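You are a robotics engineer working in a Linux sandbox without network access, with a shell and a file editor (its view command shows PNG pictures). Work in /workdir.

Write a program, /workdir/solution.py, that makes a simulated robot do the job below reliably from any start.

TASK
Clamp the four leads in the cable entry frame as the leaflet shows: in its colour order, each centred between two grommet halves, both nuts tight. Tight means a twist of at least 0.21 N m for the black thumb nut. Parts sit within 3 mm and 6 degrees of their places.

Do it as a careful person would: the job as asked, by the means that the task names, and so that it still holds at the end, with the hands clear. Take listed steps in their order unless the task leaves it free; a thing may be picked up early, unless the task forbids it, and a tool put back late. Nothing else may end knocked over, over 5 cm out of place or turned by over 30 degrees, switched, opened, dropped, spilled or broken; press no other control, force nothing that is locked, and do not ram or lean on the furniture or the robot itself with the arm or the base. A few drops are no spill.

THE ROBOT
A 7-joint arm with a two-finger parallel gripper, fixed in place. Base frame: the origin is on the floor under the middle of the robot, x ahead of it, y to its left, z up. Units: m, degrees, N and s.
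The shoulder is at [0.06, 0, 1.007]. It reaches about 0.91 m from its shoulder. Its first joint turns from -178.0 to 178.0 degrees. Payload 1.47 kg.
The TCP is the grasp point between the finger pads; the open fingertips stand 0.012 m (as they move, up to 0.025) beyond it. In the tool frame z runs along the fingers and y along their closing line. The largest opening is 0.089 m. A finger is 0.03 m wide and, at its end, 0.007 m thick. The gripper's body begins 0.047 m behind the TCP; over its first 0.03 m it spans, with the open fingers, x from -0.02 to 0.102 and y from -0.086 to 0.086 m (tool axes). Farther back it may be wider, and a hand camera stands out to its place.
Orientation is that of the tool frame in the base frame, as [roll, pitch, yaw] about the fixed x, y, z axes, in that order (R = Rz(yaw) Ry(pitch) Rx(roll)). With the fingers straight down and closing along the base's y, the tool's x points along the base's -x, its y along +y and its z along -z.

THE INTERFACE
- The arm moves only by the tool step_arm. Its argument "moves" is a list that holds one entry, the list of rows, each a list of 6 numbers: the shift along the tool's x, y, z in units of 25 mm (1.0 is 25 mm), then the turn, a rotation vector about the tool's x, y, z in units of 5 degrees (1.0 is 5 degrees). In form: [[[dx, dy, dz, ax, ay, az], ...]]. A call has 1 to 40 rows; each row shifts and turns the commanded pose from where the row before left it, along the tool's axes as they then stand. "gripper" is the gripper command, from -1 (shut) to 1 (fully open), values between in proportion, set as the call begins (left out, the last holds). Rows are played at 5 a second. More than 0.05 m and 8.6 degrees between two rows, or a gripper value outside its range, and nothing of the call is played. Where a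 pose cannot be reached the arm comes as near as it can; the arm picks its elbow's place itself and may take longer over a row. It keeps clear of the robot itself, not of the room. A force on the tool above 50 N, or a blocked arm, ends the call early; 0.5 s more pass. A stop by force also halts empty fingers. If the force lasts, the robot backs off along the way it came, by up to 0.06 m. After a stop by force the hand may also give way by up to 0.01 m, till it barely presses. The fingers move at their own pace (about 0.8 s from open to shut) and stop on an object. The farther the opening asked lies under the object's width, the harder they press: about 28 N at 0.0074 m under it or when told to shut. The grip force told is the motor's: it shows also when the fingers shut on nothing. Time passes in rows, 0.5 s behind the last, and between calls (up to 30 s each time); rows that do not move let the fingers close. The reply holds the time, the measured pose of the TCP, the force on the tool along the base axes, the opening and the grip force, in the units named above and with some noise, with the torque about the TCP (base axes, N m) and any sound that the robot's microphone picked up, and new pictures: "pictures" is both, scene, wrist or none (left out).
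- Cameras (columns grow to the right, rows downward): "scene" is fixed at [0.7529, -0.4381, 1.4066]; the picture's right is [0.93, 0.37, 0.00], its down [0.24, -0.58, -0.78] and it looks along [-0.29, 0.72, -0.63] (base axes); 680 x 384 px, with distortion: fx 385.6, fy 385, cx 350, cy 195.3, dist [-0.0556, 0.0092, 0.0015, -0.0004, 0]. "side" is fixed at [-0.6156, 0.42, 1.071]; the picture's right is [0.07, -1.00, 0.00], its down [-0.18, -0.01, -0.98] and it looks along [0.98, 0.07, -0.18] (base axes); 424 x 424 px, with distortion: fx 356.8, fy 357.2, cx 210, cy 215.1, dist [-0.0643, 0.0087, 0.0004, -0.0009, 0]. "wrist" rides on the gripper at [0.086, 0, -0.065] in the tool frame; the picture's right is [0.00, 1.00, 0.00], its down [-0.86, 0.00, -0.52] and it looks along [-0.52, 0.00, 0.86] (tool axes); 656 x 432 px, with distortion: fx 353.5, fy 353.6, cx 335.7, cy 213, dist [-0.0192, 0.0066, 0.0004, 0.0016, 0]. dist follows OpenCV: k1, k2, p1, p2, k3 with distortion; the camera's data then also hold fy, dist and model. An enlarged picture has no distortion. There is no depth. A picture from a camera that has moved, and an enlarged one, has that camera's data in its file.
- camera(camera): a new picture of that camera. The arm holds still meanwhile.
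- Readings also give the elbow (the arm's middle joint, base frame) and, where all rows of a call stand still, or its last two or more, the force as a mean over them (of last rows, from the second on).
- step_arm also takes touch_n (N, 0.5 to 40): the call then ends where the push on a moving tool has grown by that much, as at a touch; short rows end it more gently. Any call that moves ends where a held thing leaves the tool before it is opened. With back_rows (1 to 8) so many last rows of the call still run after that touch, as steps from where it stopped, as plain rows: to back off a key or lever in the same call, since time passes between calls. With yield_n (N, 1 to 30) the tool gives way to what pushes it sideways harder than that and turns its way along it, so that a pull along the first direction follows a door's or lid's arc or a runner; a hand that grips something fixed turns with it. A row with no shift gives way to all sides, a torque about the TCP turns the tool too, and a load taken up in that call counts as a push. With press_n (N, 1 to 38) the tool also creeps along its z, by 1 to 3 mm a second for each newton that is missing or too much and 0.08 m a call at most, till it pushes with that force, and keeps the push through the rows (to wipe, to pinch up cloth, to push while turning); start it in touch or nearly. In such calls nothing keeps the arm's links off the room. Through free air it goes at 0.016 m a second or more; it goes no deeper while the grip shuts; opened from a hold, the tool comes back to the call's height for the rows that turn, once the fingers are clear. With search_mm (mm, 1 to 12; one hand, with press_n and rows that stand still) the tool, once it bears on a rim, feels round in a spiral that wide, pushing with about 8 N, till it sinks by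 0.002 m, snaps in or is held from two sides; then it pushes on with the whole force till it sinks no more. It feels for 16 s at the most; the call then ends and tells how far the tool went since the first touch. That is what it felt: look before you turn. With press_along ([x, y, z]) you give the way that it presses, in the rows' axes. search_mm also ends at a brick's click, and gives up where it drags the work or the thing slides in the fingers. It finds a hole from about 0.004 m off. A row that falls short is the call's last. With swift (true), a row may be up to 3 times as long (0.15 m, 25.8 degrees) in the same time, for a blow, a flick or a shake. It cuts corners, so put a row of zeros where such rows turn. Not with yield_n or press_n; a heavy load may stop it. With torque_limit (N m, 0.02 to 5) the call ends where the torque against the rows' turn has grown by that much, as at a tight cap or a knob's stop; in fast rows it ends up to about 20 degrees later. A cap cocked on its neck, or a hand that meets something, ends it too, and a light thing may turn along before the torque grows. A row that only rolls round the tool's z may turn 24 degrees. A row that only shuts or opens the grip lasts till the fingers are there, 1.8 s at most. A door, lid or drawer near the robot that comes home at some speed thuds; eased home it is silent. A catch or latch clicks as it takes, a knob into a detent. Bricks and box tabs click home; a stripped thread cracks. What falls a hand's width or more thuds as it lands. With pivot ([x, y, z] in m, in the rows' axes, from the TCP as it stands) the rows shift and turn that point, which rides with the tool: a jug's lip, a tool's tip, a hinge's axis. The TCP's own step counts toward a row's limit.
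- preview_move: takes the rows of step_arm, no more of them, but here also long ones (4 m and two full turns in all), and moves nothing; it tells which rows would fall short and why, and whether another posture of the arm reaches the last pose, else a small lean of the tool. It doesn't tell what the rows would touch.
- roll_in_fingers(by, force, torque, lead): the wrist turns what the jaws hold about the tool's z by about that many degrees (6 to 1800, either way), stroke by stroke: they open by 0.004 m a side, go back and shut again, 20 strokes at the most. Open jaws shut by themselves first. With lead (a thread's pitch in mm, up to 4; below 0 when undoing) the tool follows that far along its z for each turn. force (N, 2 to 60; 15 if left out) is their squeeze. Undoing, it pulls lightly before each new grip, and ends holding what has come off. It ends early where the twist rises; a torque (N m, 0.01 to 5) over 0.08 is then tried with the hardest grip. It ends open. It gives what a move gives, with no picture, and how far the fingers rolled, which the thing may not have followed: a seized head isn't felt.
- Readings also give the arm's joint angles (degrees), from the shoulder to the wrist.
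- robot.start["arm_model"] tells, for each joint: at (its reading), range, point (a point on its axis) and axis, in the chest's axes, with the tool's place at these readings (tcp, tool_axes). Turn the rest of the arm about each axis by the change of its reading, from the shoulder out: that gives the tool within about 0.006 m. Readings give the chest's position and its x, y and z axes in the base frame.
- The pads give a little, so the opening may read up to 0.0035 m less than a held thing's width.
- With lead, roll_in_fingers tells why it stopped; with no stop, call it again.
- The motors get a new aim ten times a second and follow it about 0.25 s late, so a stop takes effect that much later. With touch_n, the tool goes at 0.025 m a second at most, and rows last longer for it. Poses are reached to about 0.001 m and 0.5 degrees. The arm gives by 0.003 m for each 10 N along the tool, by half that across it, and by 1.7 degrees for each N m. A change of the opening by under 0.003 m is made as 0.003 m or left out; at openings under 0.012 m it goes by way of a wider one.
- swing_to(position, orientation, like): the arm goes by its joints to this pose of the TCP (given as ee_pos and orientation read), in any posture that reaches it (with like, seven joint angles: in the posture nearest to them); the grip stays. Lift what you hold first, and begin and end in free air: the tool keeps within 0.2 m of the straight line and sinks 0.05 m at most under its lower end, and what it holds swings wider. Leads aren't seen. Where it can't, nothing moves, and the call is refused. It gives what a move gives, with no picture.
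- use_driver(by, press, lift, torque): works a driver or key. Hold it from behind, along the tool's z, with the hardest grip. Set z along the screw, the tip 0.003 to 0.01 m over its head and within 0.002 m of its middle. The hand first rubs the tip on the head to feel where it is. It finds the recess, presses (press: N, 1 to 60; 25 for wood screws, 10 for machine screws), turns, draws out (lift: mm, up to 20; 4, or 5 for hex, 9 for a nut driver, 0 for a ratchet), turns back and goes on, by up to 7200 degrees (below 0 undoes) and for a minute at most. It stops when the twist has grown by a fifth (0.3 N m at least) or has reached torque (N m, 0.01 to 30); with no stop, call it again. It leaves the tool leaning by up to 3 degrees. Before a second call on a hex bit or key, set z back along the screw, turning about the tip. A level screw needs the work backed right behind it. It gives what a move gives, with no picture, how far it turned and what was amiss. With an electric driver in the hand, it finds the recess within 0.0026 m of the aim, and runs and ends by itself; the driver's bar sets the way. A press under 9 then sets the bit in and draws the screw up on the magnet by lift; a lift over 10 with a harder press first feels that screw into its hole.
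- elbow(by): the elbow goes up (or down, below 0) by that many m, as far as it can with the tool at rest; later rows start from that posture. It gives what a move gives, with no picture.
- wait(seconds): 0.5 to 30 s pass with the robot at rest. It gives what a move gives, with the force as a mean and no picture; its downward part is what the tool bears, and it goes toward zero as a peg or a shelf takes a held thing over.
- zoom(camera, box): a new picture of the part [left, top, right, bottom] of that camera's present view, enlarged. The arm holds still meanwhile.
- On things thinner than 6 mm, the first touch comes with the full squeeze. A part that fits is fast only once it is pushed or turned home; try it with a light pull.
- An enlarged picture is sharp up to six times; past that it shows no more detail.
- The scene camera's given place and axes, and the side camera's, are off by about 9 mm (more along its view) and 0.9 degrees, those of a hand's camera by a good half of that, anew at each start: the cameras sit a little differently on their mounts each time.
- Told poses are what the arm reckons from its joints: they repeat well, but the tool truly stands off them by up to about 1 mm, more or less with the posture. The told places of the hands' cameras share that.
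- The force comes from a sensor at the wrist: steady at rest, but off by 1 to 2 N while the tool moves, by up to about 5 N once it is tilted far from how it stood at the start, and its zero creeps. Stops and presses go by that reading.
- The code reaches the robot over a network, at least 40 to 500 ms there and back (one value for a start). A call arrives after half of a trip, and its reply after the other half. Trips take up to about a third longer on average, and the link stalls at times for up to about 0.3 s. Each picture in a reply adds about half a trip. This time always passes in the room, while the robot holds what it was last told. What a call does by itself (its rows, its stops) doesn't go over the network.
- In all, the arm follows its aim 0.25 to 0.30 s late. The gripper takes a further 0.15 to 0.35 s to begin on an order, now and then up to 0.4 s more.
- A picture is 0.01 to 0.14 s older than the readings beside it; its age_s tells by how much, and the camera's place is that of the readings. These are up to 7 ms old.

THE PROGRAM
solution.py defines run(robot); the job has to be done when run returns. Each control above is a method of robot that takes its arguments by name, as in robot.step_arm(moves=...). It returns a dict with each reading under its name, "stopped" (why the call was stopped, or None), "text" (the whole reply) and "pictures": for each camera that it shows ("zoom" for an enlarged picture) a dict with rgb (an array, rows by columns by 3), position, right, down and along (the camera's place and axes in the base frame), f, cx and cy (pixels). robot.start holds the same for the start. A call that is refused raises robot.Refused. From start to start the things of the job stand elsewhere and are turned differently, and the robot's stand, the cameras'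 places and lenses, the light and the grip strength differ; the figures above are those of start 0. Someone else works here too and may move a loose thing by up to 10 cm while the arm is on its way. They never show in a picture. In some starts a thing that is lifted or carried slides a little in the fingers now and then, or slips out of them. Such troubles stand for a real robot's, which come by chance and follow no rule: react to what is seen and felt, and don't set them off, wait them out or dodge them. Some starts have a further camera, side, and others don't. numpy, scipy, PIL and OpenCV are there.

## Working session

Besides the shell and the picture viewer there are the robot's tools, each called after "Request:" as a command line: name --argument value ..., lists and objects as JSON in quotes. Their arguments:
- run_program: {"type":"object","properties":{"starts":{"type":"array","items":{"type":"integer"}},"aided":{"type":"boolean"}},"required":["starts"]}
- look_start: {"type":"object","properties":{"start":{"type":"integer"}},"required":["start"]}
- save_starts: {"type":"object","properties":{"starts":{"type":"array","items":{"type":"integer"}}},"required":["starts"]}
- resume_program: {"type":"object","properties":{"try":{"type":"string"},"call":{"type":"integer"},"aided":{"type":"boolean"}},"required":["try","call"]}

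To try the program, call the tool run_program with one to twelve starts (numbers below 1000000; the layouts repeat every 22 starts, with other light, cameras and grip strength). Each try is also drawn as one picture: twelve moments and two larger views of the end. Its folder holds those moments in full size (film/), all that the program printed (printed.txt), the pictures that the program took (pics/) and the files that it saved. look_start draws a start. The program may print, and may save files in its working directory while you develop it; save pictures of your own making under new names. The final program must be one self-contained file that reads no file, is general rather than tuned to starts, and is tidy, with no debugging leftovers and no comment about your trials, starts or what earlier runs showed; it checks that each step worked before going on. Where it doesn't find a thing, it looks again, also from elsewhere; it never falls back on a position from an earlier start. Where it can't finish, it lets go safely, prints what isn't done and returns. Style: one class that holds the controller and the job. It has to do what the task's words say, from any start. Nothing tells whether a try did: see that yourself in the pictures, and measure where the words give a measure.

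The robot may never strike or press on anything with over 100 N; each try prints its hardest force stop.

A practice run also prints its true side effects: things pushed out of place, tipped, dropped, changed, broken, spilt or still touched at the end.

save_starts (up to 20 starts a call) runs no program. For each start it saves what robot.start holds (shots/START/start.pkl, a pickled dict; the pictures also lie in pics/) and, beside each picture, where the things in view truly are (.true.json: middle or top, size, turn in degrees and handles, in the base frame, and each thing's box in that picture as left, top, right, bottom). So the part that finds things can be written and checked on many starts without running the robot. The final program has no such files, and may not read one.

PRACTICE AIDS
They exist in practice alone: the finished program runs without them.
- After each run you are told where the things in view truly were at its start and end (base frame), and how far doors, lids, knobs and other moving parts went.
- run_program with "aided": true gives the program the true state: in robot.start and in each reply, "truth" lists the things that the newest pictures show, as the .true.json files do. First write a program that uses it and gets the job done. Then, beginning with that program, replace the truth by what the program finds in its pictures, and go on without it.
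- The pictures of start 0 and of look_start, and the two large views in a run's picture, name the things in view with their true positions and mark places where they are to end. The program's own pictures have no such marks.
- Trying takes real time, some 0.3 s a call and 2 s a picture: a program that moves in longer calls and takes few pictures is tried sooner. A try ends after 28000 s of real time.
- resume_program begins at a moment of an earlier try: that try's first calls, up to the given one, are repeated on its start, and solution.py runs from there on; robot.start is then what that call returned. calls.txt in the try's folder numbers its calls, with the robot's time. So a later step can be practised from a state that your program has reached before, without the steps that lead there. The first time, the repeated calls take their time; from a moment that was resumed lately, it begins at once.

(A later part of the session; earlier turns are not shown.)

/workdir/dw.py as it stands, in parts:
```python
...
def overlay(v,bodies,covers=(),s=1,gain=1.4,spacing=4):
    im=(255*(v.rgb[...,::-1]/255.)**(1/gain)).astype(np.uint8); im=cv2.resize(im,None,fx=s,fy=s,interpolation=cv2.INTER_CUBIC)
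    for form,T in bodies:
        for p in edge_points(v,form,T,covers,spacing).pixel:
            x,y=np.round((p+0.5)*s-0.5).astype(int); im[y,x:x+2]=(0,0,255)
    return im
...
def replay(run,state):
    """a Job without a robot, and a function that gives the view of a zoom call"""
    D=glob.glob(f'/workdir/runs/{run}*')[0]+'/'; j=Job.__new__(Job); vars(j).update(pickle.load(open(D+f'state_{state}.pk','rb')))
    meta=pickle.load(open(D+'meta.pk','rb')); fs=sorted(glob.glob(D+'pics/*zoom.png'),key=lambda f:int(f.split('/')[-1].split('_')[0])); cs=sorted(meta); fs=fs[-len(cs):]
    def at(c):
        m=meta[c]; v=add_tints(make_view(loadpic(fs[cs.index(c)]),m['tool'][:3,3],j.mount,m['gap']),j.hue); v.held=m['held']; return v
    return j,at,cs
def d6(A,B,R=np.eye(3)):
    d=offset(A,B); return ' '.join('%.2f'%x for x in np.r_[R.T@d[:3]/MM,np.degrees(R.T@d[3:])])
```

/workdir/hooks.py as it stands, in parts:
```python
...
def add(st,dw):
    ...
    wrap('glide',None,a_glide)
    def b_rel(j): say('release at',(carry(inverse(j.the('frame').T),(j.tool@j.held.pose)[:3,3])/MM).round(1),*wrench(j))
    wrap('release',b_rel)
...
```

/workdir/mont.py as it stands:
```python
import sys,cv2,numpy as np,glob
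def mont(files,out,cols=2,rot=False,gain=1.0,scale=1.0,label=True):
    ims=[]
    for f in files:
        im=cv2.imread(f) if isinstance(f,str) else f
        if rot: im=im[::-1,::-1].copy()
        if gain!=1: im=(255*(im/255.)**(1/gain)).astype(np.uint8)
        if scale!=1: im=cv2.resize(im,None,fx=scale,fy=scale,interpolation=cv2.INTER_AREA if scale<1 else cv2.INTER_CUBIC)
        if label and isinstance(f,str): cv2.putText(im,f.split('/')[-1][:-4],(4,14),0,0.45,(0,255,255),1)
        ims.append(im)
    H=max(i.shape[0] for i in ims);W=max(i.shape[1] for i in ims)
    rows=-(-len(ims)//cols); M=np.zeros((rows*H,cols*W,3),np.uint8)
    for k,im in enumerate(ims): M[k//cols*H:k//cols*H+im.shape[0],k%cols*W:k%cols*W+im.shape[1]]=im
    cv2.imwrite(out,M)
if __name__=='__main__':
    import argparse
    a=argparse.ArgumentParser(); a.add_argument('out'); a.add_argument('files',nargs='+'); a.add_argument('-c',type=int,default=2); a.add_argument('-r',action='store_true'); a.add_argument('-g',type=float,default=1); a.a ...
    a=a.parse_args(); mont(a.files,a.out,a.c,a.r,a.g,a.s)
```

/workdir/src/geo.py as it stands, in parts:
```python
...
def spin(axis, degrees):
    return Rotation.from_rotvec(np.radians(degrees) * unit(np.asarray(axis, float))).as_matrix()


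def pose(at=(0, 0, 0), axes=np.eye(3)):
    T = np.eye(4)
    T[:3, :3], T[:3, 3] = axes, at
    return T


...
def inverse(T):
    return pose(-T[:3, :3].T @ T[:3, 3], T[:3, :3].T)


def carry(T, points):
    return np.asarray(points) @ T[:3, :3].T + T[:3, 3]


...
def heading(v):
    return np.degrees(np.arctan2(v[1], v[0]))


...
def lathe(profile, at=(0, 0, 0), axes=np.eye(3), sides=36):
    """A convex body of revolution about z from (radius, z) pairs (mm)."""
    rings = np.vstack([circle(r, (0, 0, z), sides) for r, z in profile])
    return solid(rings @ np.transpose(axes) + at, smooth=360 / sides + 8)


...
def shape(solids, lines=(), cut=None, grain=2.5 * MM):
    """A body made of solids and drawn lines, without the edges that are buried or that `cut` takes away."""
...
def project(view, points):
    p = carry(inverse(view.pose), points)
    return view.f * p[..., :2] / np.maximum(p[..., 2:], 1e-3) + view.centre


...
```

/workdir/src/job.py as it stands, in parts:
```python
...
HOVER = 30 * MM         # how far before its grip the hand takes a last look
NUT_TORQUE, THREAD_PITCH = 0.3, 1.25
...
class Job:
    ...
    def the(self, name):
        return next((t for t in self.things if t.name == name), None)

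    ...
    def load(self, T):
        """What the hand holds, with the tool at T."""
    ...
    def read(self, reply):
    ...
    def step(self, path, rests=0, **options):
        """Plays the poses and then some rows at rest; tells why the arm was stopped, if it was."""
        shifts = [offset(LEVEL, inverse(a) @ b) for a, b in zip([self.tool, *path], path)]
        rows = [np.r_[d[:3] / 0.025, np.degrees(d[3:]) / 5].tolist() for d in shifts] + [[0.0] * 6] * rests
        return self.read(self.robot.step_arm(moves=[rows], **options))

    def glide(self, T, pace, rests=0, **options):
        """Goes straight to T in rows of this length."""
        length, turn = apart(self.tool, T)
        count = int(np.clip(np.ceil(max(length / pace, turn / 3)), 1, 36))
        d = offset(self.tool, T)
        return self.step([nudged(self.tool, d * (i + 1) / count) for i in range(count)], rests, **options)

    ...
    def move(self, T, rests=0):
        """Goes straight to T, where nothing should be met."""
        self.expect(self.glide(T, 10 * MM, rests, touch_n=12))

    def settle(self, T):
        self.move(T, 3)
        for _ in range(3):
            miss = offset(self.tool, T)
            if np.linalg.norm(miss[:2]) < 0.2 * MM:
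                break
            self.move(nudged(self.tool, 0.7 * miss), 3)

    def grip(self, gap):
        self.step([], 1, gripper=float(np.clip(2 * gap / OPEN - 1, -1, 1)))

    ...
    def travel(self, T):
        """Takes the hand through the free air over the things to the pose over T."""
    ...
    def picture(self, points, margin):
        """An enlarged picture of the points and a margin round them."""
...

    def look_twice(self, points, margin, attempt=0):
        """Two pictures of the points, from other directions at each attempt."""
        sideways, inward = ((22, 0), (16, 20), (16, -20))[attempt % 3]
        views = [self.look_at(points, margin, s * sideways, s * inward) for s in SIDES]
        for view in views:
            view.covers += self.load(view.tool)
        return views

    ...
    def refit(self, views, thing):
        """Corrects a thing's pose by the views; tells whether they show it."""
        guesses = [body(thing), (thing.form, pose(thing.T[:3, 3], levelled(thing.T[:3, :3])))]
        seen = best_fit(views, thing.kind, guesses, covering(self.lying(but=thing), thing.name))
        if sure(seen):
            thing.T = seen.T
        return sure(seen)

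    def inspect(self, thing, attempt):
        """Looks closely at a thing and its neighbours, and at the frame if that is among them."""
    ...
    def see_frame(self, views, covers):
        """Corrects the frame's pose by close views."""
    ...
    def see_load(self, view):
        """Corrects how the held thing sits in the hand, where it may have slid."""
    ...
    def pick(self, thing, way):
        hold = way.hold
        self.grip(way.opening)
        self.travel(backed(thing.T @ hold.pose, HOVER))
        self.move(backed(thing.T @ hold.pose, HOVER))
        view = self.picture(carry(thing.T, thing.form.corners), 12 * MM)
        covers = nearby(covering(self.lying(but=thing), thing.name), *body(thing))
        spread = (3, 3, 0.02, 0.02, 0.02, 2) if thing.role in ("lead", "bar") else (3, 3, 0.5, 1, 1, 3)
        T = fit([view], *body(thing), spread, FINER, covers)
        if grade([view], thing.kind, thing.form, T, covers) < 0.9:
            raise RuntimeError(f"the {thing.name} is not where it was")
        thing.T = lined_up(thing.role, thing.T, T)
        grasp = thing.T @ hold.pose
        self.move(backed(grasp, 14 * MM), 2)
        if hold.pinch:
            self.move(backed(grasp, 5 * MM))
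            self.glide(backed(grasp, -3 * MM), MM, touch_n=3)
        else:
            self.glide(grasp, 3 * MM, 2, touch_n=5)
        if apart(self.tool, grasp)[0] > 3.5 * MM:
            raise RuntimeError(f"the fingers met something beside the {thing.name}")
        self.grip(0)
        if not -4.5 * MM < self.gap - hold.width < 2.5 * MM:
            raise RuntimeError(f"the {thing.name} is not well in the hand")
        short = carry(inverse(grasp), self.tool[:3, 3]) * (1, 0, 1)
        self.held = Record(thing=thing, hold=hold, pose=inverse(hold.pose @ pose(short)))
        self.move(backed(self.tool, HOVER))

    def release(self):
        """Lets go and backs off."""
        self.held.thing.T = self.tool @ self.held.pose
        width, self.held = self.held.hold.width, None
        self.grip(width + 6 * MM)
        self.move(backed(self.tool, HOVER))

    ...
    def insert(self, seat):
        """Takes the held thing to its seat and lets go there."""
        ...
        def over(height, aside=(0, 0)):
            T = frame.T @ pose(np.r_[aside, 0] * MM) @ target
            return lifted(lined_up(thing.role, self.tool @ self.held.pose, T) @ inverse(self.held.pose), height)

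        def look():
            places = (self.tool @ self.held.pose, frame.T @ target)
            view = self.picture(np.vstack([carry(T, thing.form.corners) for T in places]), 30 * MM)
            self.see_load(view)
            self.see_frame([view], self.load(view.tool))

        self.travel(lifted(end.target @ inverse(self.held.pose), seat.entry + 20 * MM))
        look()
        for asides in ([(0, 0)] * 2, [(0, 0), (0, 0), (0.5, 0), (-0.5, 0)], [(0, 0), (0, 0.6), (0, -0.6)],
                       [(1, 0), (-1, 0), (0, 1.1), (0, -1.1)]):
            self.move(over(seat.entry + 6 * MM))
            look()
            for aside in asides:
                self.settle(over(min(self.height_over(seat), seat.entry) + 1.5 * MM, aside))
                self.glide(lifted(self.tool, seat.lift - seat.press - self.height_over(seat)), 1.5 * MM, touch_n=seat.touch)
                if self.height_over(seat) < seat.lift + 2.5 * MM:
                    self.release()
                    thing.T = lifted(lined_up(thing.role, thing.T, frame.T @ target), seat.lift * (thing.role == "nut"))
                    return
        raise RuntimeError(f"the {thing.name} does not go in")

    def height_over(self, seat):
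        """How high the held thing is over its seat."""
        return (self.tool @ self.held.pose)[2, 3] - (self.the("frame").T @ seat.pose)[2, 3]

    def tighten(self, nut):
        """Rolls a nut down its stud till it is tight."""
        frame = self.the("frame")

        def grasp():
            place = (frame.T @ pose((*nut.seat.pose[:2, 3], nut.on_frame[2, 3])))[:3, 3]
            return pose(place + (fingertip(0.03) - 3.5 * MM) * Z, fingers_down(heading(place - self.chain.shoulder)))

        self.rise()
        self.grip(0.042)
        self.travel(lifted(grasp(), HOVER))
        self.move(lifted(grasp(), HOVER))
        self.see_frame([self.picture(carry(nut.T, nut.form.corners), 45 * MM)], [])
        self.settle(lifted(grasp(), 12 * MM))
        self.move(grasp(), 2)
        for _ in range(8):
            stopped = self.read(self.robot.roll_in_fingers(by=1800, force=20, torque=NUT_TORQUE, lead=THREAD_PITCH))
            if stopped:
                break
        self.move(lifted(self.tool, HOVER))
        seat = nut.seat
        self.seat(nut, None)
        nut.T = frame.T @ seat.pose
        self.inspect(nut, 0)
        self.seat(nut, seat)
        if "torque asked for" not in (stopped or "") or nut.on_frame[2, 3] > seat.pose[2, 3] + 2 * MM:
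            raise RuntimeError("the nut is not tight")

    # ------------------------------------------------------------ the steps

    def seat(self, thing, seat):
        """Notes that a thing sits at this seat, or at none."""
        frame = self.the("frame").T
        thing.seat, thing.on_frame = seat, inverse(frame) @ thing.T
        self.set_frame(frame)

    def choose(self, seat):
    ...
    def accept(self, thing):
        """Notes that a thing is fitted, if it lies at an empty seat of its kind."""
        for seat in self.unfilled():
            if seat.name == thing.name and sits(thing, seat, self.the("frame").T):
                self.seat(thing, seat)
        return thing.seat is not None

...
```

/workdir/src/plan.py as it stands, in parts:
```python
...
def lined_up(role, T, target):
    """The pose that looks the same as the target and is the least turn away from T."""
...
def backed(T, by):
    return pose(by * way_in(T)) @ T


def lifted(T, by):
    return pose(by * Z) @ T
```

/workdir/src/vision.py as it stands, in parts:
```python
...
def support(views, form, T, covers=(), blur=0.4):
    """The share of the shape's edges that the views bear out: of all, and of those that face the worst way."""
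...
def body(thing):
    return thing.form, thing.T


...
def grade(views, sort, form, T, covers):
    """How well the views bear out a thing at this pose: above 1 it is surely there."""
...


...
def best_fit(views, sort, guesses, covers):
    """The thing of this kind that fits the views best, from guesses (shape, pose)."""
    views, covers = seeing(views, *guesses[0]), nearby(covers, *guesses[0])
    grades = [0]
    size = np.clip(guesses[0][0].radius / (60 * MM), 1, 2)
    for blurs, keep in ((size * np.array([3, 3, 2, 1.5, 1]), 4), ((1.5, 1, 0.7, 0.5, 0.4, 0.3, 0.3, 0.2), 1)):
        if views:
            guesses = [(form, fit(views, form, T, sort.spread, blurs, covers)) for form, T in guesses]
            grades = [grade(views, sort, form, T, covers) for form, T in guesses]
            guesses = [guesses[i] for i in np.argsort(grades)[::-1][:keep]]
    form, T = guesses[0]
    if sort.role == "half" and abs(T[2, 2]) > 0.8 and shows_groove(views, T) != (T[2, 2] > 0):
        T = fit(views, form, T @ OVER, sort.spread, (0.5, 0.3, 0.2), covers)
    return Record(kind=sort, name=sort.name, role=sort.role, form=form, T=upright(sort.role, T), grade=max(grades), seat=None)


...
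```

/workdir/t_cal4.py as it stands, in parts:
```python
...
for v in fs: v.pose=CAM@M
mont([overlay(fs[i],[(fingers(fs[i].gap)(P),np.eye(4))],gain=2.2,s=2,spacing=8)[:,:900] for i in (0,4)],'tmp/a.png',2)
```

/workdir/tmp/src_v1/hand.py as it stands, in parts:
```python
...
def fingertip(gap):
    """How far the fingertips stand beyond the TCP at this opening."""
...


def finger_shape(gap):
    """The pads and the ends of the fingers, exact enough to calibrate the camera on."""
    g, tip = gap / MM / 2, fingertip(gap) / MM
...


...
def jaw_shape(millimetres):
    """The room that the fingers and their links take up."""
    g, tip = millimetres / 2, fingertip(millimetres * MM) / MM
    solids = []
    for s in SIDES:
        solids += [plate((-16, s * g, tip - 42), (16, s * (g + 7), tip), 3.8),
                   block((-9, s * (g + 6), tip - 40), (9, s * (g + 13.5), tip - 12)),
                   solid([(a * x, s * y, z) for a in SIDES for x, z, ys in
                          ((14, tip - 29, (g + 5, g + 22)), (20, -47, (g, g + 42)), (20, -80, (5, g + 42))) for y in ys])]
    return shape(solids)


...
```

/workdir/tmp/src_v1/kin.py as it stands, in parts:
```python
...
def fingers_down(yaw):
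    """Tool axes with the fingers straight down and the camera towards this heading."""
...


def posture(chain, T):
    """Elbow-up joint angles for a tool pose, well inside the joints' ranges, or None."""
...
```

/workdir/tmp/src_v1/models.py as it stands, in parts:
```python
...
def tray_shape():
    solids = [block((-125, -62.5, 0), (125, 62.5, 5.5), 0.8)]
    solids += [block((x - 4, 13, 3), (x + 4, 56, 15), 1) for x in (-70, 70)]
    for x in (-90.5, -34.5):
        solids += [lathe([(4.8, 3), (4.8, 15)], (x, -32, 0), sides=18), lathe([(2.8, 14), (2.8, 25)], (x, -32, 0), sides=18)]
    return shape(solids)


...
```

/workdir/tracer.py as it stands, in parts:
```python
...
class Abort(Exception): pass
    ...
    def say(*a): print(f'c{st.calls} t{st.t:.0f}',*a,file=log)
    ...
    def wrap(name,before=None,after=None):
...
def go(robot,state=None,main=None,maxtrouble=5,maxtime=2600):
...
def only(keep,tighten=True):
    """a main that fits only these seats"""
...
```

```bash
cd /workdir && python3 - <<'E'
p='src/job.py'; s=open(p).read()
def rep(a,b,new):
    global s
    i=s.index(a); k=s.index(b,i+1) if b else len(s); s=s[:i]+new+s[k:]
rep("    def tighten(self, nut):","    # ------------------------------------------------------------ the steps",'''    def over_nut(self, nut):
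        """The pose in which to roll a nut: upright, or with the least lean that brings it within reach."""
        place = carry(self.the("frame").T, (*nut.seat.pose[:2, 3], nut.on_frame[2, 3]))
        for lean in np.arange(0, 8, 0.5):
            axes = fingers_down(heading(place - self.chain.shoulder)) @ spin(Y, lean)
            T = pose(place - (fingertip(0.03) - 3.5 * MM) * axes[:, 2], axes)
            if posture(self.chain, lifted(T, HOVER)) is not None:
                return T
        raise RuntimeError("the nut is out of reach")

    def tighten(self, nut):
        """Rolls a nut down its stud till it is tight."""
        frame, seat = self.the("frame"), nut.seat
        self.grip(0.042)
        self.travel(lifted(self.over_nut(nut), HOVER))
        self.move(lifted(self.over_nut(nut), HOVER))
        self.see_frame([self.picture(carry(nut.T, nut.form.corners), 45 * MM)], [])
        self.settle(lifted(self.over_nut(nut), 12 * MM))
        self.move(self.over_nut(nut), 2)
        for _ in range(8):
            stopped = self.read(self.robot.roll_in_fingers(by=1800, force=20, torque=NUT_TORQUE, lead=THREAD_PITCH))
            if stopped:
                break
        self.move(lifted(self.tool, HOVER))
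        self.seat(nut, None)
        nut.T = frame.T @ seat.pose
        self.inspect(nut, 0)
        self.accept(nut)
        if "torque asked for" not in (stopped or "") or nut.on_frame[2, 3] > seat.pose[2, 3] + 2 * MM:
            raise RuntimeError("the nut is not tight")

''')
open(p,'w').write(s)
E
python3 -c "
from dw import *
print((fingers_down(0)@spin(Y,5))[:,2])"
```

```text
[ 0.0872  0.     -0.9962]
```

Request:
run_program --starts '[6]'

```text
start 6: the program ran to its end; ended at 199 s after 130 calls; force stops 0; side effects: ef bar is still touched; picture: runs/024_start6/film.png
truly, at the start (base frame, m): cable entry frame middle [0.327, 0.493, 0.782], turned 68.0 degrees; orange sample lead middle [0.131, 0.605, 0.765], turned -45.0 degrees; blue grommet half middle [0.236, 0.324, 0.749], turned 174.0 degrees; blue grommet half middle [0.588, 0.11, 0.749], turned -57.0 degrees; yellow sample lead middle [0.166, 0.569, 0.763], turned -45.0 degrees; black grommet half middle [0.42, 0.144, 0.749], turned -24.0 degrees; black grommet half middle [0.484, 0.021, 0.749], turned -77.0 degrees; green sample lead middle [0.058, 0.779, 0.751], turned -40.0 degrees; blue grommet half middle [0.68, 0.029, 0.749], turned -176.0 degrees; blue grommet half middle [0.441, 0.338, 0.749], turned -67.0 degrees; white sample lead middle [0.095, 0.64, 0.763], turned -45.0 degrees; black grommet half middle [0.569, -0.055, 0.749], turned 100.0 degrees; black grommet half middle [0.307, 0.221, 0.749], turned -71.0 degrees; clamp bar middle [0.537, 0.358, 0.756], turned -46.0 degrees; brass washer middle [0.507, 0.281, 0.756], turned -137.0 degrees; brass washer middle [0.548, 0.263, 0.747], turned -141.0 degrees
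truly, at the end (base frame, m): cable entry frame middle [0.327, 0.493, 0.782], turned 68.0 degrees; orange sample lead middle [0.131, 0.605, 0.765], turned -45.0 degrees; blue grommet half middle [0.236, 0.324, 0.749], turned 174.0 degrees; blue grommet half middle [0.588, 0.11, 0.749], turned -57.0 degrees; yellow sample lead middle [0.166, 0.569, 0.763], turned -45.0 degrees; black grommet half middle [0.42, 0.144, 0.749], turned -24.0 degrees; black grommet half middle [0.484, 0.021, 0.749], turned -77.0 degrees; green sample lead middle [0.058, 0.779, 0.751], turned -40.0 degrees; blue grommet half middle [0.68, 0.029, 0.749], turned -176.0 degrees; blue grommet half middle [0.441, 0.338, 0.749], turned -67.0 degrees; white sample lead middle [0.095, 0.64, 0.763], turned -45.0 degrees; black grommet half middle [0.569, -0.055, 0.749], turned 100.0 degrees; black grommet half middle [0.307, 0.221, 0.749], turned -71.0 degrees; clamp bar middle [0.327, 0.494, 0.856], turned -112.0 degrees; brass washer middle [0.507, 0.281, 0.756], turned -137.0 degrees; brass washer middle [0.548, 0.263, 0.747], turned -141.0 degrees
ABORT
fitted 0 tight 0 calls 130 t 198.6 real 193 cpu 28 troubles 3
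```

Request:
run_program --starts '[4]'

```text
start 4: the program ran to its end; ended at 263 s after 180 calls; force stops 0; side effects: none; picture: runs/025_start4/film.png
truly, at the start (base frame, m): 
truly, at the end (base frame, m): 
ABORT
fitted 1 tight 0 calls 180 t 262.5 real 258 cpu 37 troubles 3
```

```bash
cd /workdir; ls runs | tail -3; cat runs/024_start6/log.txt
```

```text
023_start6
024_start6
025_start4
c45 t70 !bench 0.7386 facing 43 missing [] weak [('washer', 1.25)]
c51 t77 refit 2 tray r58 a24 z-0.2 t0 g1.36 d -0.62 -0.94 0.23 -0.13 -0.01 -0.12
c51 t77 refit 2 washer r55 a28 z6.5 t1 g1.37 d -0.03 -1.00 -1.15 -0.53 -7.62 0.10
c51 t77 refit 2 bar r60 a37 z26.8 t16 g1.43 d 1.49 0.79 10.21 8.18 -11.23 1.38
c51 t77 plan bar 0.1s lean 16/0 extra 12 cost 32 pinch 0 at [28.  0. -3.]
c59 t93 !TROUBLE pick the bar is not well in the hand
c59 t93 !recover 0
c68 t104 !find_frame d 0.06 0.19 0.18 -0.01 0.06 0.01
c74 t111 frame d -0.05 -0.01 -0.02 -0.05 -0.07 -0.00 z 0.15 s0.68 w0.63
c80 t118 refit 2 tray r58 a24 z0.4 t0 g1.46 d 0.38 -0.50 0.60 -0.11 -0.02 -0.20
c80 t118 refit 2 bar r60 a37 z16.7 t5 g1.57 d 2.77 0.62 -10.12 -9.03 11.63 -3.00
c80 t118 plan bar 0.0s lean 5/0 extra 12 cost 14 pinch 0 at [28.  0. -3.]
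c89 t136 picked d 0.40 -0.58 -0.02 -0.00 -0.00 0.07 gap 30.1
c93 t141 load bar 0.65 0.08 1.25 -0.81 1.41 0.04 s0.71 w0.65 gap 30.1
c93 t141 !TROUBLE see_frame the frame is not where it was
c93 t141 !recover 2
c99 t149 !find_frame d -0.32 0.41 -0.21 0.05 0.17 0.01
c99 t149 !put_away
c102 t158 release at [-206.2 -206.     7.1] F [1.  0.4 3.7] M [-473.  149.  122.]
c111 t171 frame d 0.24 -0.66 0.07 -0.07 -0.14 -0.03 z 0.01 s0.68 w0.63
c117 t177 refit 2 tray r59 a24 z0.3 t0 g1.53 d 0.53 0.15 -0.06 0.16 0.05 0.15
c117 t177 refit 2 bar r44 a31 z6.2 t0 g1.39 d -0.94 -0.15 0.19 0.13 0.09 0.27
c117 t177 plan bar 0.0s lean 0/0 extra 12 cost 8 pinch 0 at [28.  0. -3.]
c126 t193 picked d 0.30 -0.46 -0.01 -0.00 -0.00 -0.03 gap 30.1
c130 t199 load bar 0.91 0.06 0.21 -1.90 1.81 0.24 s0.71 w0.71 gap 30.1
c130 t199 !TROUBLE see_frame the frame is not where it was
```

```bash
cd /workdir && cat runs/025_start4/log.txt; cat > t_a.py <<'E'
from dw import *
j,at,cs=replay('024_start6',130)
F=j.the('frame'); v=at(130); ld=[(j.held.thing.form,v.tool@j.held.pose)]
print(support([v],*body(F),ld))
T=fit([v],*body(F),(3,3,1,.05,.05,2),FINER,ld); print(d6(F.T,T),support([v],F.form,T,ld))
mont([overlay(v,[(F.form,T)],ld,gain=1.6),cv2.resize(cv2.imread('runs/024_start6/ov/0051_refit_bar.jpg'),None,fx=.5,fy=.5,interpolation=cv2.INTER_AREA)],'tmp/a.png')
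E
python3 t_a.py
```

```text
c55 t75 !bench 0.74 facing 43 missing [] weak []
c61 t81 refit 2 bar r75 a33 z5.7 t1 g1.63 d 0.13 0.21 -0.51 -2.70 1.29 0.00
c61 t81 plan bar 0.1s lean 8/8 extra 12 cost 41 pinch 0 at [36.   0.  -1.3]
c70 t99 picked d -0.05 -0.43 0.00 0.00 0.01 -0.09 gap 30.0
c74 t105 load bar -0.16 0.16 -1.73 -0.22 -0.75 -0.13 s0.64 w0.48 gap 30.0
c74 t105 frame d -0.05 -0.11 0.54 -0.00 0.10 -0.07 z 0.54 s0.64 w0.60
c77 t108 load bar 0.01 -0.02 0.18 -0.23 0.08 0.04 s0.64 w0.49 gap 30.0
c77 t108 frame d -0.35 0.02 -0.59 -0.00 -0.02 0.10 z -0.05 s0.65 w0.55
c82 t120 STOP step_arm stopped in row 20: touch
c82 t120    at [-0.5  0.1 63.8] F [-0.3 -0.1  0.2] M [ 26. -35.   7.]
c82 t120 release at [-0.5  0.1 63.8] F [-0.3 -0.1  0.2] M [ 26. -35.   7.]
c86 t124 frame d -0.04 -0.05 0.09 0.02 0.02 -0.10 z 0.04 s0.65 w0.64
c86 t124 refit 1 bar r62 a49 z62.3 t1 g1.53 d -0.42 -0.62 0.31 -0.32 -0.46 -0.11
c86 t124 SEAT bar -0.72 0.09 0.22 -0.58 0.01 -0.01
c93 t131 refit 2 tray r74 a16 z-0.8 t0 g1.50 d -1.08 0.55 -0.37 -0.24 0.00 -0.08
c93 t131 refit 2 washer r69 a22 z6.8 t0 g1.55 d -0.06 0.02 -0.19 2.20 -8.79 -0.05
c93 t131 plan washer 0.5s lean 0/0 extra 12 cost 25 pinch 1 at [ 0.   0.  -1.3]
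c103 t149 picked d 0.20 -0.23 0.41 -0.23 -0.19 -0.00 gap 20.8
c104 t150 !STOP step_arm stopped in row 1: the held thing left the tool
c104 t150 !TROUBLE glide the washer has slipped out of the fingers
c104 t150 !recover 1
c113 t163 !find_frame d 0.32 0.23 -0.14 0.02 -0.11 0.08
c113 t163 !look_around 1
c119 t171 !found ['washer r69 a21 z6.8 t4 g1.53'] missing []
c125 t179 refit 2 tray r74 a16 z-1.8 t0 g1.54 d 0.41 -0.66 -1.04 -0.18 0.00 -0.09
c125 t179 refit 2 washer r69 a17 z16.0 t0 g1.55 d -0.16 -0.11 0.18 1.29 -4.87 -0.00
c125 t179 refit 2 washer r69 a21 z7.1 t0 g1.54 d 0.26 -0.00 0.28 -1.65 -3.20 0.00
c125 t179 plan washer 0.5s lean 0/0 extra 12 cost 25 pinch 1 at [ 0.   0.  -1.3]
c130 t189 !TROUBLE pick the washer is not where it was
c130 t189 !recover 2
c139 t202 !find_frame d 0.12 0.01 -0.16 0.07 0.01 -0.05
c139 t202 !survey 0
c166 t232 !find_frame d 0.30 0.37 -0.23 -0.01 -0.05 0.14
c166 t232 !found [] missing []
c172 t249 !refit failed 2 tray r74 a16 z-0.6 t0 g0.00 d 0.00 0.00 0.00 0.00 0.00 0.00
c172 t249 refit 2 washer r70 a23 z6.8 t0 g1.55 d -0.36 0.05 0.63 -4.25 -4.01 -0.02
c172 t249 plan washer 0.4s lean 0/0 extra 12 cost 36 pinch 1 at [ 0.   0.  -1.3]
c180 t262 STOP step_arm stopped in row 4: touch
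c180 t262 !TROUBLE pick the fingers met something beside the washer
(np.float64(0.5900473937002825), np.float64(0.0))
-0.52 0.21 0.46 -0.00 0.00 0.94 (np.float64(0.34366287606105683), np.float64(5.520460752556078e-07))
```

View /workdir/tmp/a.png

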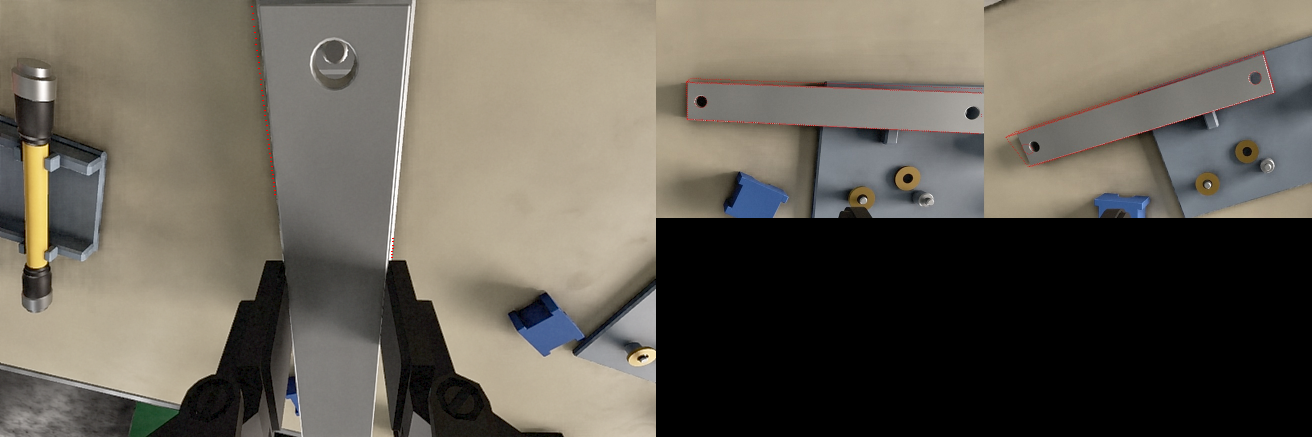

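```bash
cd /workdir && ls runs/025_start4/ov; cat > t_a.py <<'E'
from dw import *
j,at,cs=replay('025_start4',180)
print(cs[-30:])
meta=pickle.load(open('runs/025_start4/meta.pk','rb'))
def bodies(c): return [(j.kinds[n].forms[i],T) for n,i,T,s in meta[c]['things'] if n in('washer','tray')]
ims=[overlay(at(c),bodies(c),gain=1.5) for c in (93,98,130,177)]
mont(ims,'tmp/a.png')
E
python3 t_a.py; sed -n 95,106p runs/025_start4/calls.txt
```

```text
0061_refit_bar.jpg
0070_pick.jpg
0074_frame.jpg
0077_frame.jpg
0086_refit_bar.jpg
0093_refit_tray.jpg
0093_refit_washer.jpg
0103_pick.jpg
0125_refit_tray.jpg
0125_refit_washer.jpg
0172_refit_tray.jpg
0172_refit_washer.jpg
[58, 61, 66, 74, 77, 86, 90, 93, 98, 110, 113, 116, 119, 122, 125, 130, 136, 139, 142, 145, 148, 151, 154, 157, 160, 163, 166, 169, 172, 177]
95 135.7 s swing_to
96 139.4 s step_arm
97 140.3 s step_arm
98 140.5 s zoom
99 142.4 s step_arm
100 143.5 s step_arm
101 145.8 s step_arm
102 147.1 s step_arm
103 149.0 s step_arm
104 149.8 s step_arm
105 151.3 s step_arm
106 153.5 s step_arm
```

View /workdir/tmp/a.png

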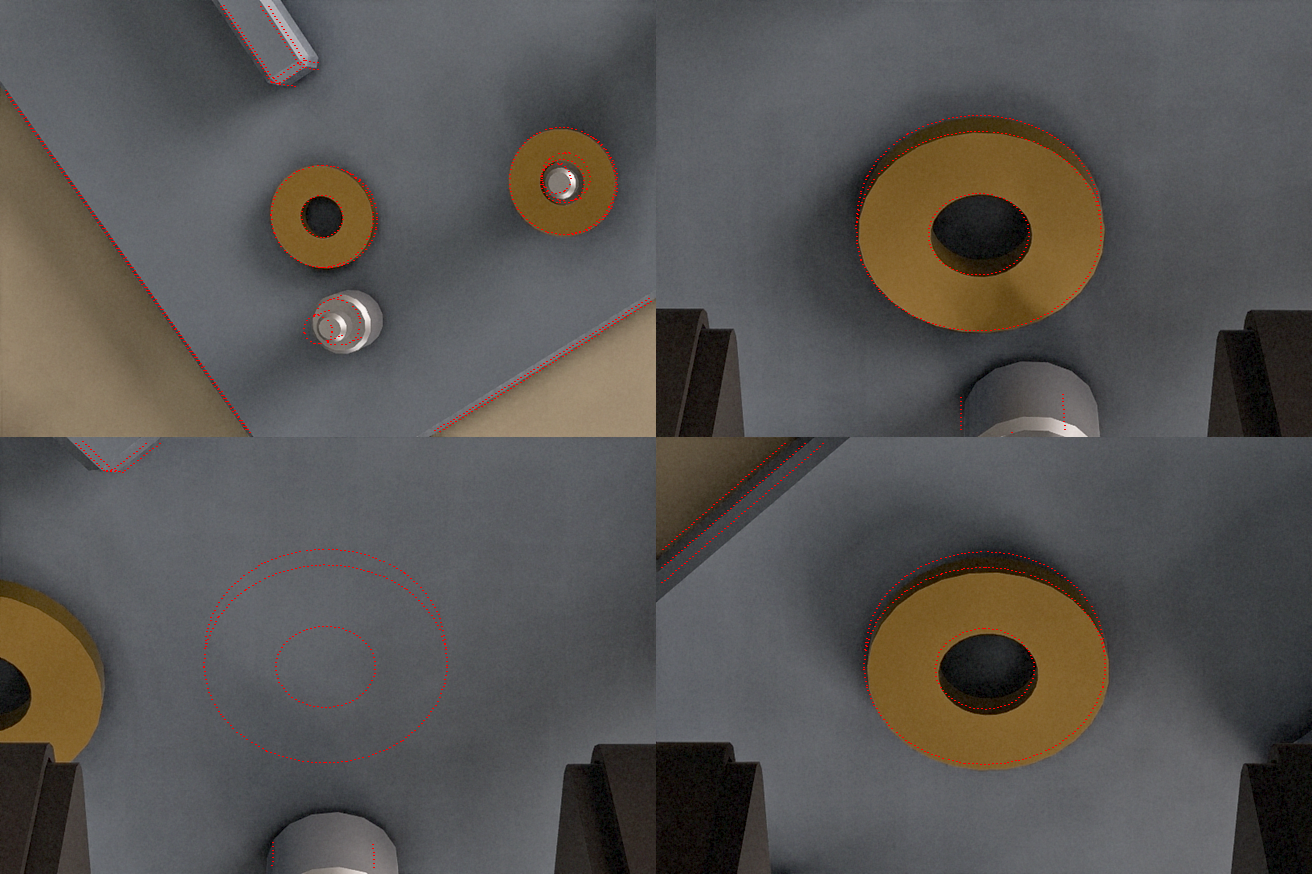

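```bash
cd /workdir && cat > t_a.py <<'E'
from dw import *
ims=[]
for run,state,pairs in (('025_start4',180,[(90,93),(122,125)]),('024_start6',130,[(48,51),(77,80),(114,117)])):
    j,at,cs=replay(run,state); meta=pickle.load(open(f'runs/{run}/meta.pk','rb'))
    for pair in pairs:
        vs=[at(c) for c in pair]; nxt=cs[cs.index(pair[1])+1]
        Tt=[T for n,i,T,s in meta[nxt]['things'] if n=='tray'][0]; W=[T for n,i,T,s in meta[nxt]['things'] if n=='washer']
        print(run,pair,'washers',[(carry(inverse(Tt),w[:3,3])/MM).round(1) for w in W])
        for x in (-90.5,-34.5):
            best=[]
            for r,rp,top in itertools.product((5,5.5,6,6.5),(2.8,3.2),(24,26)):
                f=shape([lathe([(r,5.5),(r,14),(r-1,15)],sides=18),lathe([(rp,14),(rp,top-1),(rp-1,top)],sides=18)])
                T=fit(vs,f,Tt@pose((x*MM,-32*MM,0)),(4,4,.3,.1,.1,.1),(3,2,1.5,1,.7,.5,.3,.2)); best.append((support(vs,f,T,blur=.2)[0],r,rp,top,tuple((carry(inverse(Tt),T[:3,3])/MM).round(1))))
            print('   ',[np.round(np.hstack(b),2).tolist() for b in sorted(best)[::-1][:2]])
E
python3 t_a.py
```

```text
025_start4 (90, 93) washers [array([-81.8, -11.8,   7.7]), array([-33.8, -32.3,  16.7])]
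    [[0.5, 6.0, 2.8, 24.0, -89.1, -32.5, 0.0], [0.49, 6.0, 3.2, 24.0, -89.2, -32.4, -0.1]]
    [[0.33, 5.0, 2.8, 26.0, -34.3, -32.6, 0.1], [0.31, 5.5, 3.2, 24.0, -34.7, -32.3, -0.4]]
025_start4 (122, 125) washers [array([-34.5, -32.4,  17.9]), array([-74.7, -13.6,   9.2])]
    [[0.44, 5.5, 2.8, 24.0, -89.7, -32.6, -0.1], [0.39, 5.0, 2.8, 24.0, -89.6, -32.6, -0.1]]
    [[0.28, 5.5, 3.2, 24.0, -35.0, -32.0, -0.1], [0.27, 6.5, 2.8, 24.0, -35.0, -32.1, -0.2]]
024_start6 (48, 51) washers [array([-48.3, -16.5,   6.7]), array([-90.6, -32.5,  14.4])]
    [[0.37, 5.0, 2.8, 24.0, -90.8, -32.2, -0.2], [0.36, 5.5, 2.8, 26.0, -92.4, -32.1, -0.1]]
    [[0.51, 6.0, 2.8, 24.0, -35.2, -32.7, -0.2], [0.5, 6.5, 2.8, 24.0, -35.4, -32.8, -0.2]]
024_start6 (77, 80) washers [array([-48.9, -16.6,   6.2]), array([-91. , -32.7,  14. ])]
    [[0.41, 5.0, 3.2, 24.0, -91.9, -31.6, -0.1], [0.4, 5.0, 2.8, 24.0, -91.8, -31.8, -0.1]]
    [[0.59, 5.5, 2.8, 24.0, -36.3, -32.6, -0.1], [0.57, 6.5, 2.8, 24.0, -36.0, -32.3, -0.1]]
024_start6 (114, 117) washers [array([-49.2, -16.9,   6.1]), array([-91.4, -32.9,  13.8])]
    [[0.44, 6.5, 3.2, 24.0, -88.6, -34.6, 0.1], [0.43, 5.0, 3.2, 24.0, -90.9, -31.4, 0.0]]
    [[0.56, 5.5, 3.2, 26.0, -35.7, -32.9, -0.0], [0.56, 5.5, 3.2, 24.0, -35.7, -32.9, -0.0]]
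```

```bash
cd /workdir && cat > ed.py <<'E'
"""dev: small edit helpers"""
class F:
    def __init__(s,n): s.p=f'/workdir/src/{n}.py' if '.' not in n else '/workdir/'+n; s.s=open(s.p).read()
    def sub(s,a,b):
        assert s.s.count(a)==1,(a,s.s.count(a)); s.s=s.s.replace(a,b); open(s.p,'w').write(s.s); return s
    def rep(s,a,b,new):
        i=s.s.index(a); k=s.s.index(b,i+1) if b else len(s.s); s.s=s.s[:i]+new+s.s[k:]; open(s.p,'w').write(s.s); return s
E
python3 - <<'E'
from ed import F
F('models').rep("    for x in (-90.5, -34.5):","    return shape(solids)",'''    for x in (-90, -35):
        solids += [lathe([(r, low), (r, high - 1), (r - 1, high)], (x, -32.5, 0), sides=18)
                   for r, low, high in ((6, 3, 15), (3, 14, 24))]
''')
v=F('vision')
v.rep("    grades = [0]\n","    form, T = guesses[0]\n",'''    grades = [0]
    size = np.clip(guesses[0][0].radius / (60 * MM), 1, 2)
    for blurs, spare, keep in ((size * np.array([3, 3, 2, 1.5, 1]), guesses[:1], 4),
                               ((1.5, 1, 0.7, 0.5, 0.4, 0.3, 0.3, 0.2), [], 1)):
        if views:
            guesses = spare + [(form, fit(views, form, T, sort.spread, blurs, covers)) for form, T in guesses]
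            grades = [grade(views, sort, form, T, covers) for form, T in guesses]
            guesses = [guesses[i] for i in np.argsort(grades)[::-1][:keep]]
''')
j=F('job')
j.rep("    def look_twice(","        views = [self.look_at",'''    def look_twice(self, points, margin, attempt=0):
        """Two pictures of the points from either side of their length, from other directions at each attempt."""
        spans = (points - points.mean(0)) @ spin(Z, heading(points.mean(0) - self.chain.shoulder))[:, :2]
        choices = sorted(((0, 22), (19, 15), (-19, 15)), key=lambda way: np.std(spans @ way) * (1.4 if way[0] else 1))
        inward, sideways = choices[attempt % 3]
''')
j.sub('''            self.move(backed(grasp, 5 * MM))
            self.glide(backed(grasp, -3 * MM), MM, touch_n=3)
''','''            self.move(backed(grasp, 2 * MM))
            self.step([], 10, press_n=6)
''')
j.rep("        def look():","        for asides in (",'''        def look():
            places = (self.tool @ self.held.pose, frame.T @ target)
            view = self.picture(np.vstack([carry(T, thing.form.corners) for T in places]), 30 * MM)
            self.see_load(view)
            self.see_frame([view], self.load(view.tool))

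        peek = (0, 35 * (thing.role == "bar") * np.sign(carry(inverse(frame.T), self.chain.shoulder)[1]))
        self.travel(over(seat.entry + 20 * MM, peek))
        look()
''')
j.sub("            self.move(over(seat.entry + 6 * MM))\n            look()\n","            self.move(over(seat.entry + 6 * MM))\n            look()\n")
E
cat > t_a.py <<'E'
from dw import *
j,at,cs=replay('024_start6',45)
t=j.the('bar'); T0=t.T
for pair in ((48,51),(77,80)):
    t.T=T0; print(j.refit([at(c) for c in pair],t),d6(T0,t.T))
E
python3 t_a.py; sed -n '/def insert/,/def height_over/p' src/job.py
```

```text
True 0.71 -0.15 -0.37 -1.31 0.37 -0.17
True 2.13 1.44 0.09 -0.94 0.33 -1.29
    def insert(self, seat):
        """Takes the held thing to its seat and lets go there."""
        thing, frame = self.held.thing, self.the("frame")
        end = self.ending(thing, inverse(self.held.pose), self.held.hold.width, alike(thing.role, frame.T @ seat.pose),
                          seat.lift + 3 * MM)
        if not end:
            raise RuntimeError(f"the {thing.name} cannot be fitted as it is held")
        target = inverse(frame.T) @ end.target

        def over(height, aside=(0, 0)):
            T = frame.T @ pose(np.r_[aside, 0] * MM) @ target
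            return lifted(lined_up(thing.role, self.tool @ self.held.pose, T) @ inverse(self.held.pose), height)

        def look():
            places = (self.tool @ self.held.pose, frame.T @ target)
            view = self.picture(np.vstack([carry(T, thing.form.corners) for T in places]), 30 * MM)
            self.see_load(view)
            self.see_frame([view], self.load(view.tool))

        peek = (0, 35 * (thing.role == "bar") * np.sign(carry(inverse(frame.T), self.chain.shoulder)[1]))
        self.travel(over(seat.entry + 20 * MM, peek))
        look()
        for asides in ([(0, 0)] * 2, [(0, 0), (0, 0), (0.5, 0), (-0.5, 0)], [(0, 0), (0, 0.6), (0, -0.6)],
                       [(1, 0), (-1, 0), (0, 1.1), (0, -1.1)]):
            self.move(over(seat.entry + 6 * MM))
            look()
            for aside in asides:
                self.settle(over(min(self.height_over(seat), seat.entry) + 1.5 * MM, aside))
                self.glide(lifted(self.tool, seat.lift - seat.press - self.height_over(seat)), 1.5 * MM, touch_n=seat.touch)
                if self.height_over(seat) < seat.lift + 2.5 * MM:
                    self.release()
                    thing.T = lifted(lined_up(thing.role, thing.T, frame.T @ target), seat.lift * (thing.role == "nut"))
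                    return
        raise RuntimeError(f"the {thing.name} does not go in")

    def height_over(self, seat):
```

```bash
cd /workdir && python3 - <<'E'
from ed import F
j=F('job')
j.rep("        peek = (0, 35","        raise RuntimeError(f\"the {thing.name} does not go in",'''        peek = (0, 35 * (thing.role == "bar") * np.sign(carry(inverse(frame.T), self.chain.shoulder)[1]))
        self.travel(lifted(frame.T @ pose(np.r_[peek, 0] * MM) @ target @ inverse(self.held.pose), seat.entry + 20 * MM))
        look()
        for asides in ([(0, 0)] * 2, [(0, 0), (0, 0), (0.5, 0), (-0.5, 0)], [(0, 0), (0, 0.6), (0, -0.6)],
                       [(1, 0), (-1, 0), (0, 1.1), (0, -1.1)]):
            self.move(over(seat.entry + 6 * MM, peek))
            look()
            if any(peek):
                self.move(over(seat.entry + 6 * MM))
            for aside in asides:
                self.settle(over(min(self.height_over(seat), seat.entry) + 1.5 * MM, aside))
                self.glide(lifted(self.tool, seat.lift - seat.press - self.height_over(seat)), 2 * MM, touch_n=seat.touch)
                if self.height_over(seat) < seat.lift + 2.5 * MM:
                    self.release()
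                    thing.T = lifted(lined_up(thing.role, thing.T, frame.T @ target), seat.lift * (thing.role == "nut"))
                    return
            self.move(over(seat.entry + 6 * MM))
''')
h=F('hooks.py')
h.sub("    def b_rel(j):","""    def b_grip(j,g):
        if g==0: say('   before grip z %.2f'%((j.tool[2,3]+fingertip(j.gap)*j.tool[2,2]-j.bench)/MM),'F',st.last['contact_force'])
    def a_grip(j,r,b,g):
        if g==0: say('   after grip z %.2f'%((j.tool[2,3]+fingertip(j.gap)*j.tool[2,2]-j.bench)/MM),'F',st.last['contact_force'],'gap %.1f'%(j.gap/MM),st.last['gripper_force'])
    wrap('grip',b_grip,a_grip)
    def b_rel(j):""")
E
cat > solution.py <<'E'
import sys; sys.path.insert(0,'/workdir')
import tracer
def run(robot):
    tracer.go(robot,main=tracer.only([12,13,14,15,16]),maxtrouble=4)
E
```

```text
(no output)
```

Request:
run_program --starts '[4]'

```text
start 4: the program ran to its end; ended at 300 s after 182 calls; force stops 0; side effects: none; picture: runs/026_start4/film.png
truly, at the start (base frame, m): 
truly, at the end (base frame, m): 
ABORT
fitted 1 tight 0 calls 182 t 299.4 real 349 cpu 105 troubles 4
```

```bash
cd /workdir; cat runs/026_start4/log.txt | cut -c1-150
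```

```text
c55 t76 !bench 0.7399 facing 42 missing [] weak []
c61 t83 refit 2 bar r75 a33 z6.1 t0 g1.65 d -0.11 0.02 -0.14 -0.23 0.13 0.02
c61 t83 plan bar 0.1s lean 8/8 extra 12 cost 38 pinch 0 at [36.   0.  -1.3]
c68 t98    before grip z 6.13 F [-0.4, -0.3, 0.6]
c69 t100    after grip z 5.25 F [-0.5, -0.5, 0.7] gap 30.0 24.1
c70 t102 picked d 0.06 -0.28 0.00 0.01 0.01 -0.10 gap 30.0
c74 t108 load bar -0.14 0.16 -1.63 -0.11 -0.53 -0.13 s0.64 w0.50 gap 30.0
c74 t108 frame d -0.28 -0.16 0.49 0.01 0.08 -0.01 z 0.49 s0.68 w0.62
c77 t111 load bar 0.07 -0.03 0.17 0.00 0.13 0.05 s0.65 w0.51 gap 30.0
c77 t111 frame d -0.01 0.22 0.13 -0.02 0.00 -0.00 z 0.62 s0.69 w0.64
c83 t124 STOP step_arm stopped in row 15: touch
c83 t124    at [ 0.1  0.3 63.2] F [-0.1 -0.1  0.2] M [ 30.  20. -12.]
c83 t124 release at [ 0.1  0.3 63.2] F [-0.1 -0.1  0.2] M [ 30.  20. -12.]
c87 t128 frame d -0.10 -0.17 -0.39 0.04 0.01 -0.07 z 0.22 s0.65 w0.62
c87 t128 refit 1 bar r62 a49 z62.6 t1 g1.54 d -0.25 -0.02 -0.06 -0.30 -0.54 -0.22
c87 t128 SEAT bar -0.05 0.41 0.34 -0.66 -0.04 -0.15
c94 t135 refit 2 tray r74 a16 z-0.3 t0 g1.54 d -0.45 -0.77 0.26 0.02 -0.08 -0.41
c94 t135 refit 2 washer r69 a22 z7.0 t0 g1.56 d -0.20 -0.06 0.33 2.85 -4.79 -0.02
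c94 t135 plan washer 0.6s lean 0/0 extra 12 cost 25 pinch 1 at [ 0.   0.  -1.3]
c102 t151    before grip z 6.23 F [-1.5, 0.0, 6.3]
c103 t152    after grip z 6.39 F [-0.5, -0.3, 6.9] gap 20.8 23.5
c104 t154 picked d 0.12 -0.17 0.41 -0.16 -0.17 -0.00 gap 20.8
c108 t160 load washer -0.59 -0.00 0.58 0.17 -0.83 0.01 s0.72 w0.69 gap 20.8
c108 t160 frame d 0.28 -0.19 0.25 -0.01 -0.03 -0.05 z 0.47 s0.69 w0.67
c109 t162 !STOP step_arm stopped in row 2: the held thing left the tool
c109 t162 !TROUBLE glide the washer has slipped out of the fingers
c109 t162 !recover 1
c117 t170 !find_frame d 0.36 0.06 -0.43 -0.11 -0.12 0.13
c117 t170 !look_around 1
c123 t178 !found ['washer r55 a62 z3.4 t21 g1.18'] missing []
c129 t185 refit 2 yellow lead r60 a62 z22.7 t0 g1.53 d 0.20 -0.37 1.54 0.49 -0.49 -0.59
c129 t185 !refit failed 2 rack r63 a69 z-1.8 t0 g0.00 d 0.00 0.00 0.00 0.00 0.00 0.00
c129 t185 refit 2 washer r55 a62 z1.2 t2 g1.44 d -0.72 0.12 -2.23 -19.45 0.87 0.36
c129 t185 !plan washer 3.8s None
c129 t185 !lay_ready
c129 t185 !plan washer 3.8s None
c129 t185 !plan washer 3.6s None
c129 t185 !plan washer 3.6s None
c129 t185 !plan washer 3.5s None
c129 t185 !TROUBLE lay_ready no way to take the washer
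c129 t185 !recover 2
c136 t212 !find_frame d -0.20 0.12 -0.16 0.09 0.06 -0.03
c136 t212 !survey 0
c163 t244 !find_frame d 0.29 0.17 -0.11 -0.02 -0.03 0.20
c163 t244 !found ['washer r55 a62 z0.0 t7 g1.19'] missing []
c169 t265 refit 2 yellow lead r60 a62 z23.3 t1 g1.53 d 0.15 -0.21 1.93 -0.18 0.18 -0.05
c169 t265 !refit failed 2 rack r63 a69 z-1.5 t0 g0.00 d 0.00 0.00 0.00 0.00 0.00 0.00
c169 t265 refit 2 washer r55 a62 z0.8 t0 g1.36 d -0.44 -0.58 0.82 -6.94 -0.85 0.02
c169 t265 !plan washer 3.8s None
c169 t265 !lay_ready
c169 t265 !plan washer 3.8s None
c169 t265 !plan washer 3.8s None
c169 t265 !plan washer 3.8s None
c169 t265 !plan washer 3.8s None
c169 t265 !TROUBLE lay_ready no way to take the washer
c169 t265 !recover 3
c176 t292 !find_frame d -0.25 -0.20 -0.23 0.00 0.03 -0.19
c182 t299 refit 2 yellow lead r60 a62 z22.2 t1 g1.39 d 0.32 0.04 -1.12 0.85 -0.86 -0.39
c182 t299 refit 2 rack r63 a69 z-0.7 t0 g1.32 d -1.39 -1.37 0.82 -0.08 0.08 0.47
c182 t299 refit 2 washer r55 a62 z1.0 t1 g1.41 d 0.28 0.46 0.19 -0.17 0.56 0.00
c182 t299 !plan washer 3.8s None
c182 t299 !lay_ready
c182 t299 !plan washer 3.9s None
c182 t299 !plan washer 3.8s None
c182 t299 !plan washer 3.7s None
c182 t299 !plan washer 3.8s None
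c182 t299 !TROUBLE lay_ready no way to take the washer
```

```bash
cd /workdir && python3 - <<'E'
from dw import *
D='runs/026_start4/ov/'
j,at,cs=replay('026_start4',182)
v=at(108); W=[(j.kinds['washer'].forms[0],v.tool@v.held[1]),(finger_shape(v.gap),v.tool)]
c=project(v,W[0][1][:3,3]).astype(int); im=overlay(v,W,s=3,gain=1.8,spacing=3); im=im[max(0,c[1]*3-216):,max(0,c[0]*3-328):][:432,:656]
mont([im,at(123).rgb[...,::-1].astype(np.uint8),cv2.imread(D+'0129_refit_washer.jpg')[:,:656],cv2.imread(D+'0129_refit_washer.jpg')[:,656:]],'tmp/a.png')
E
```

```text
(no output)
```

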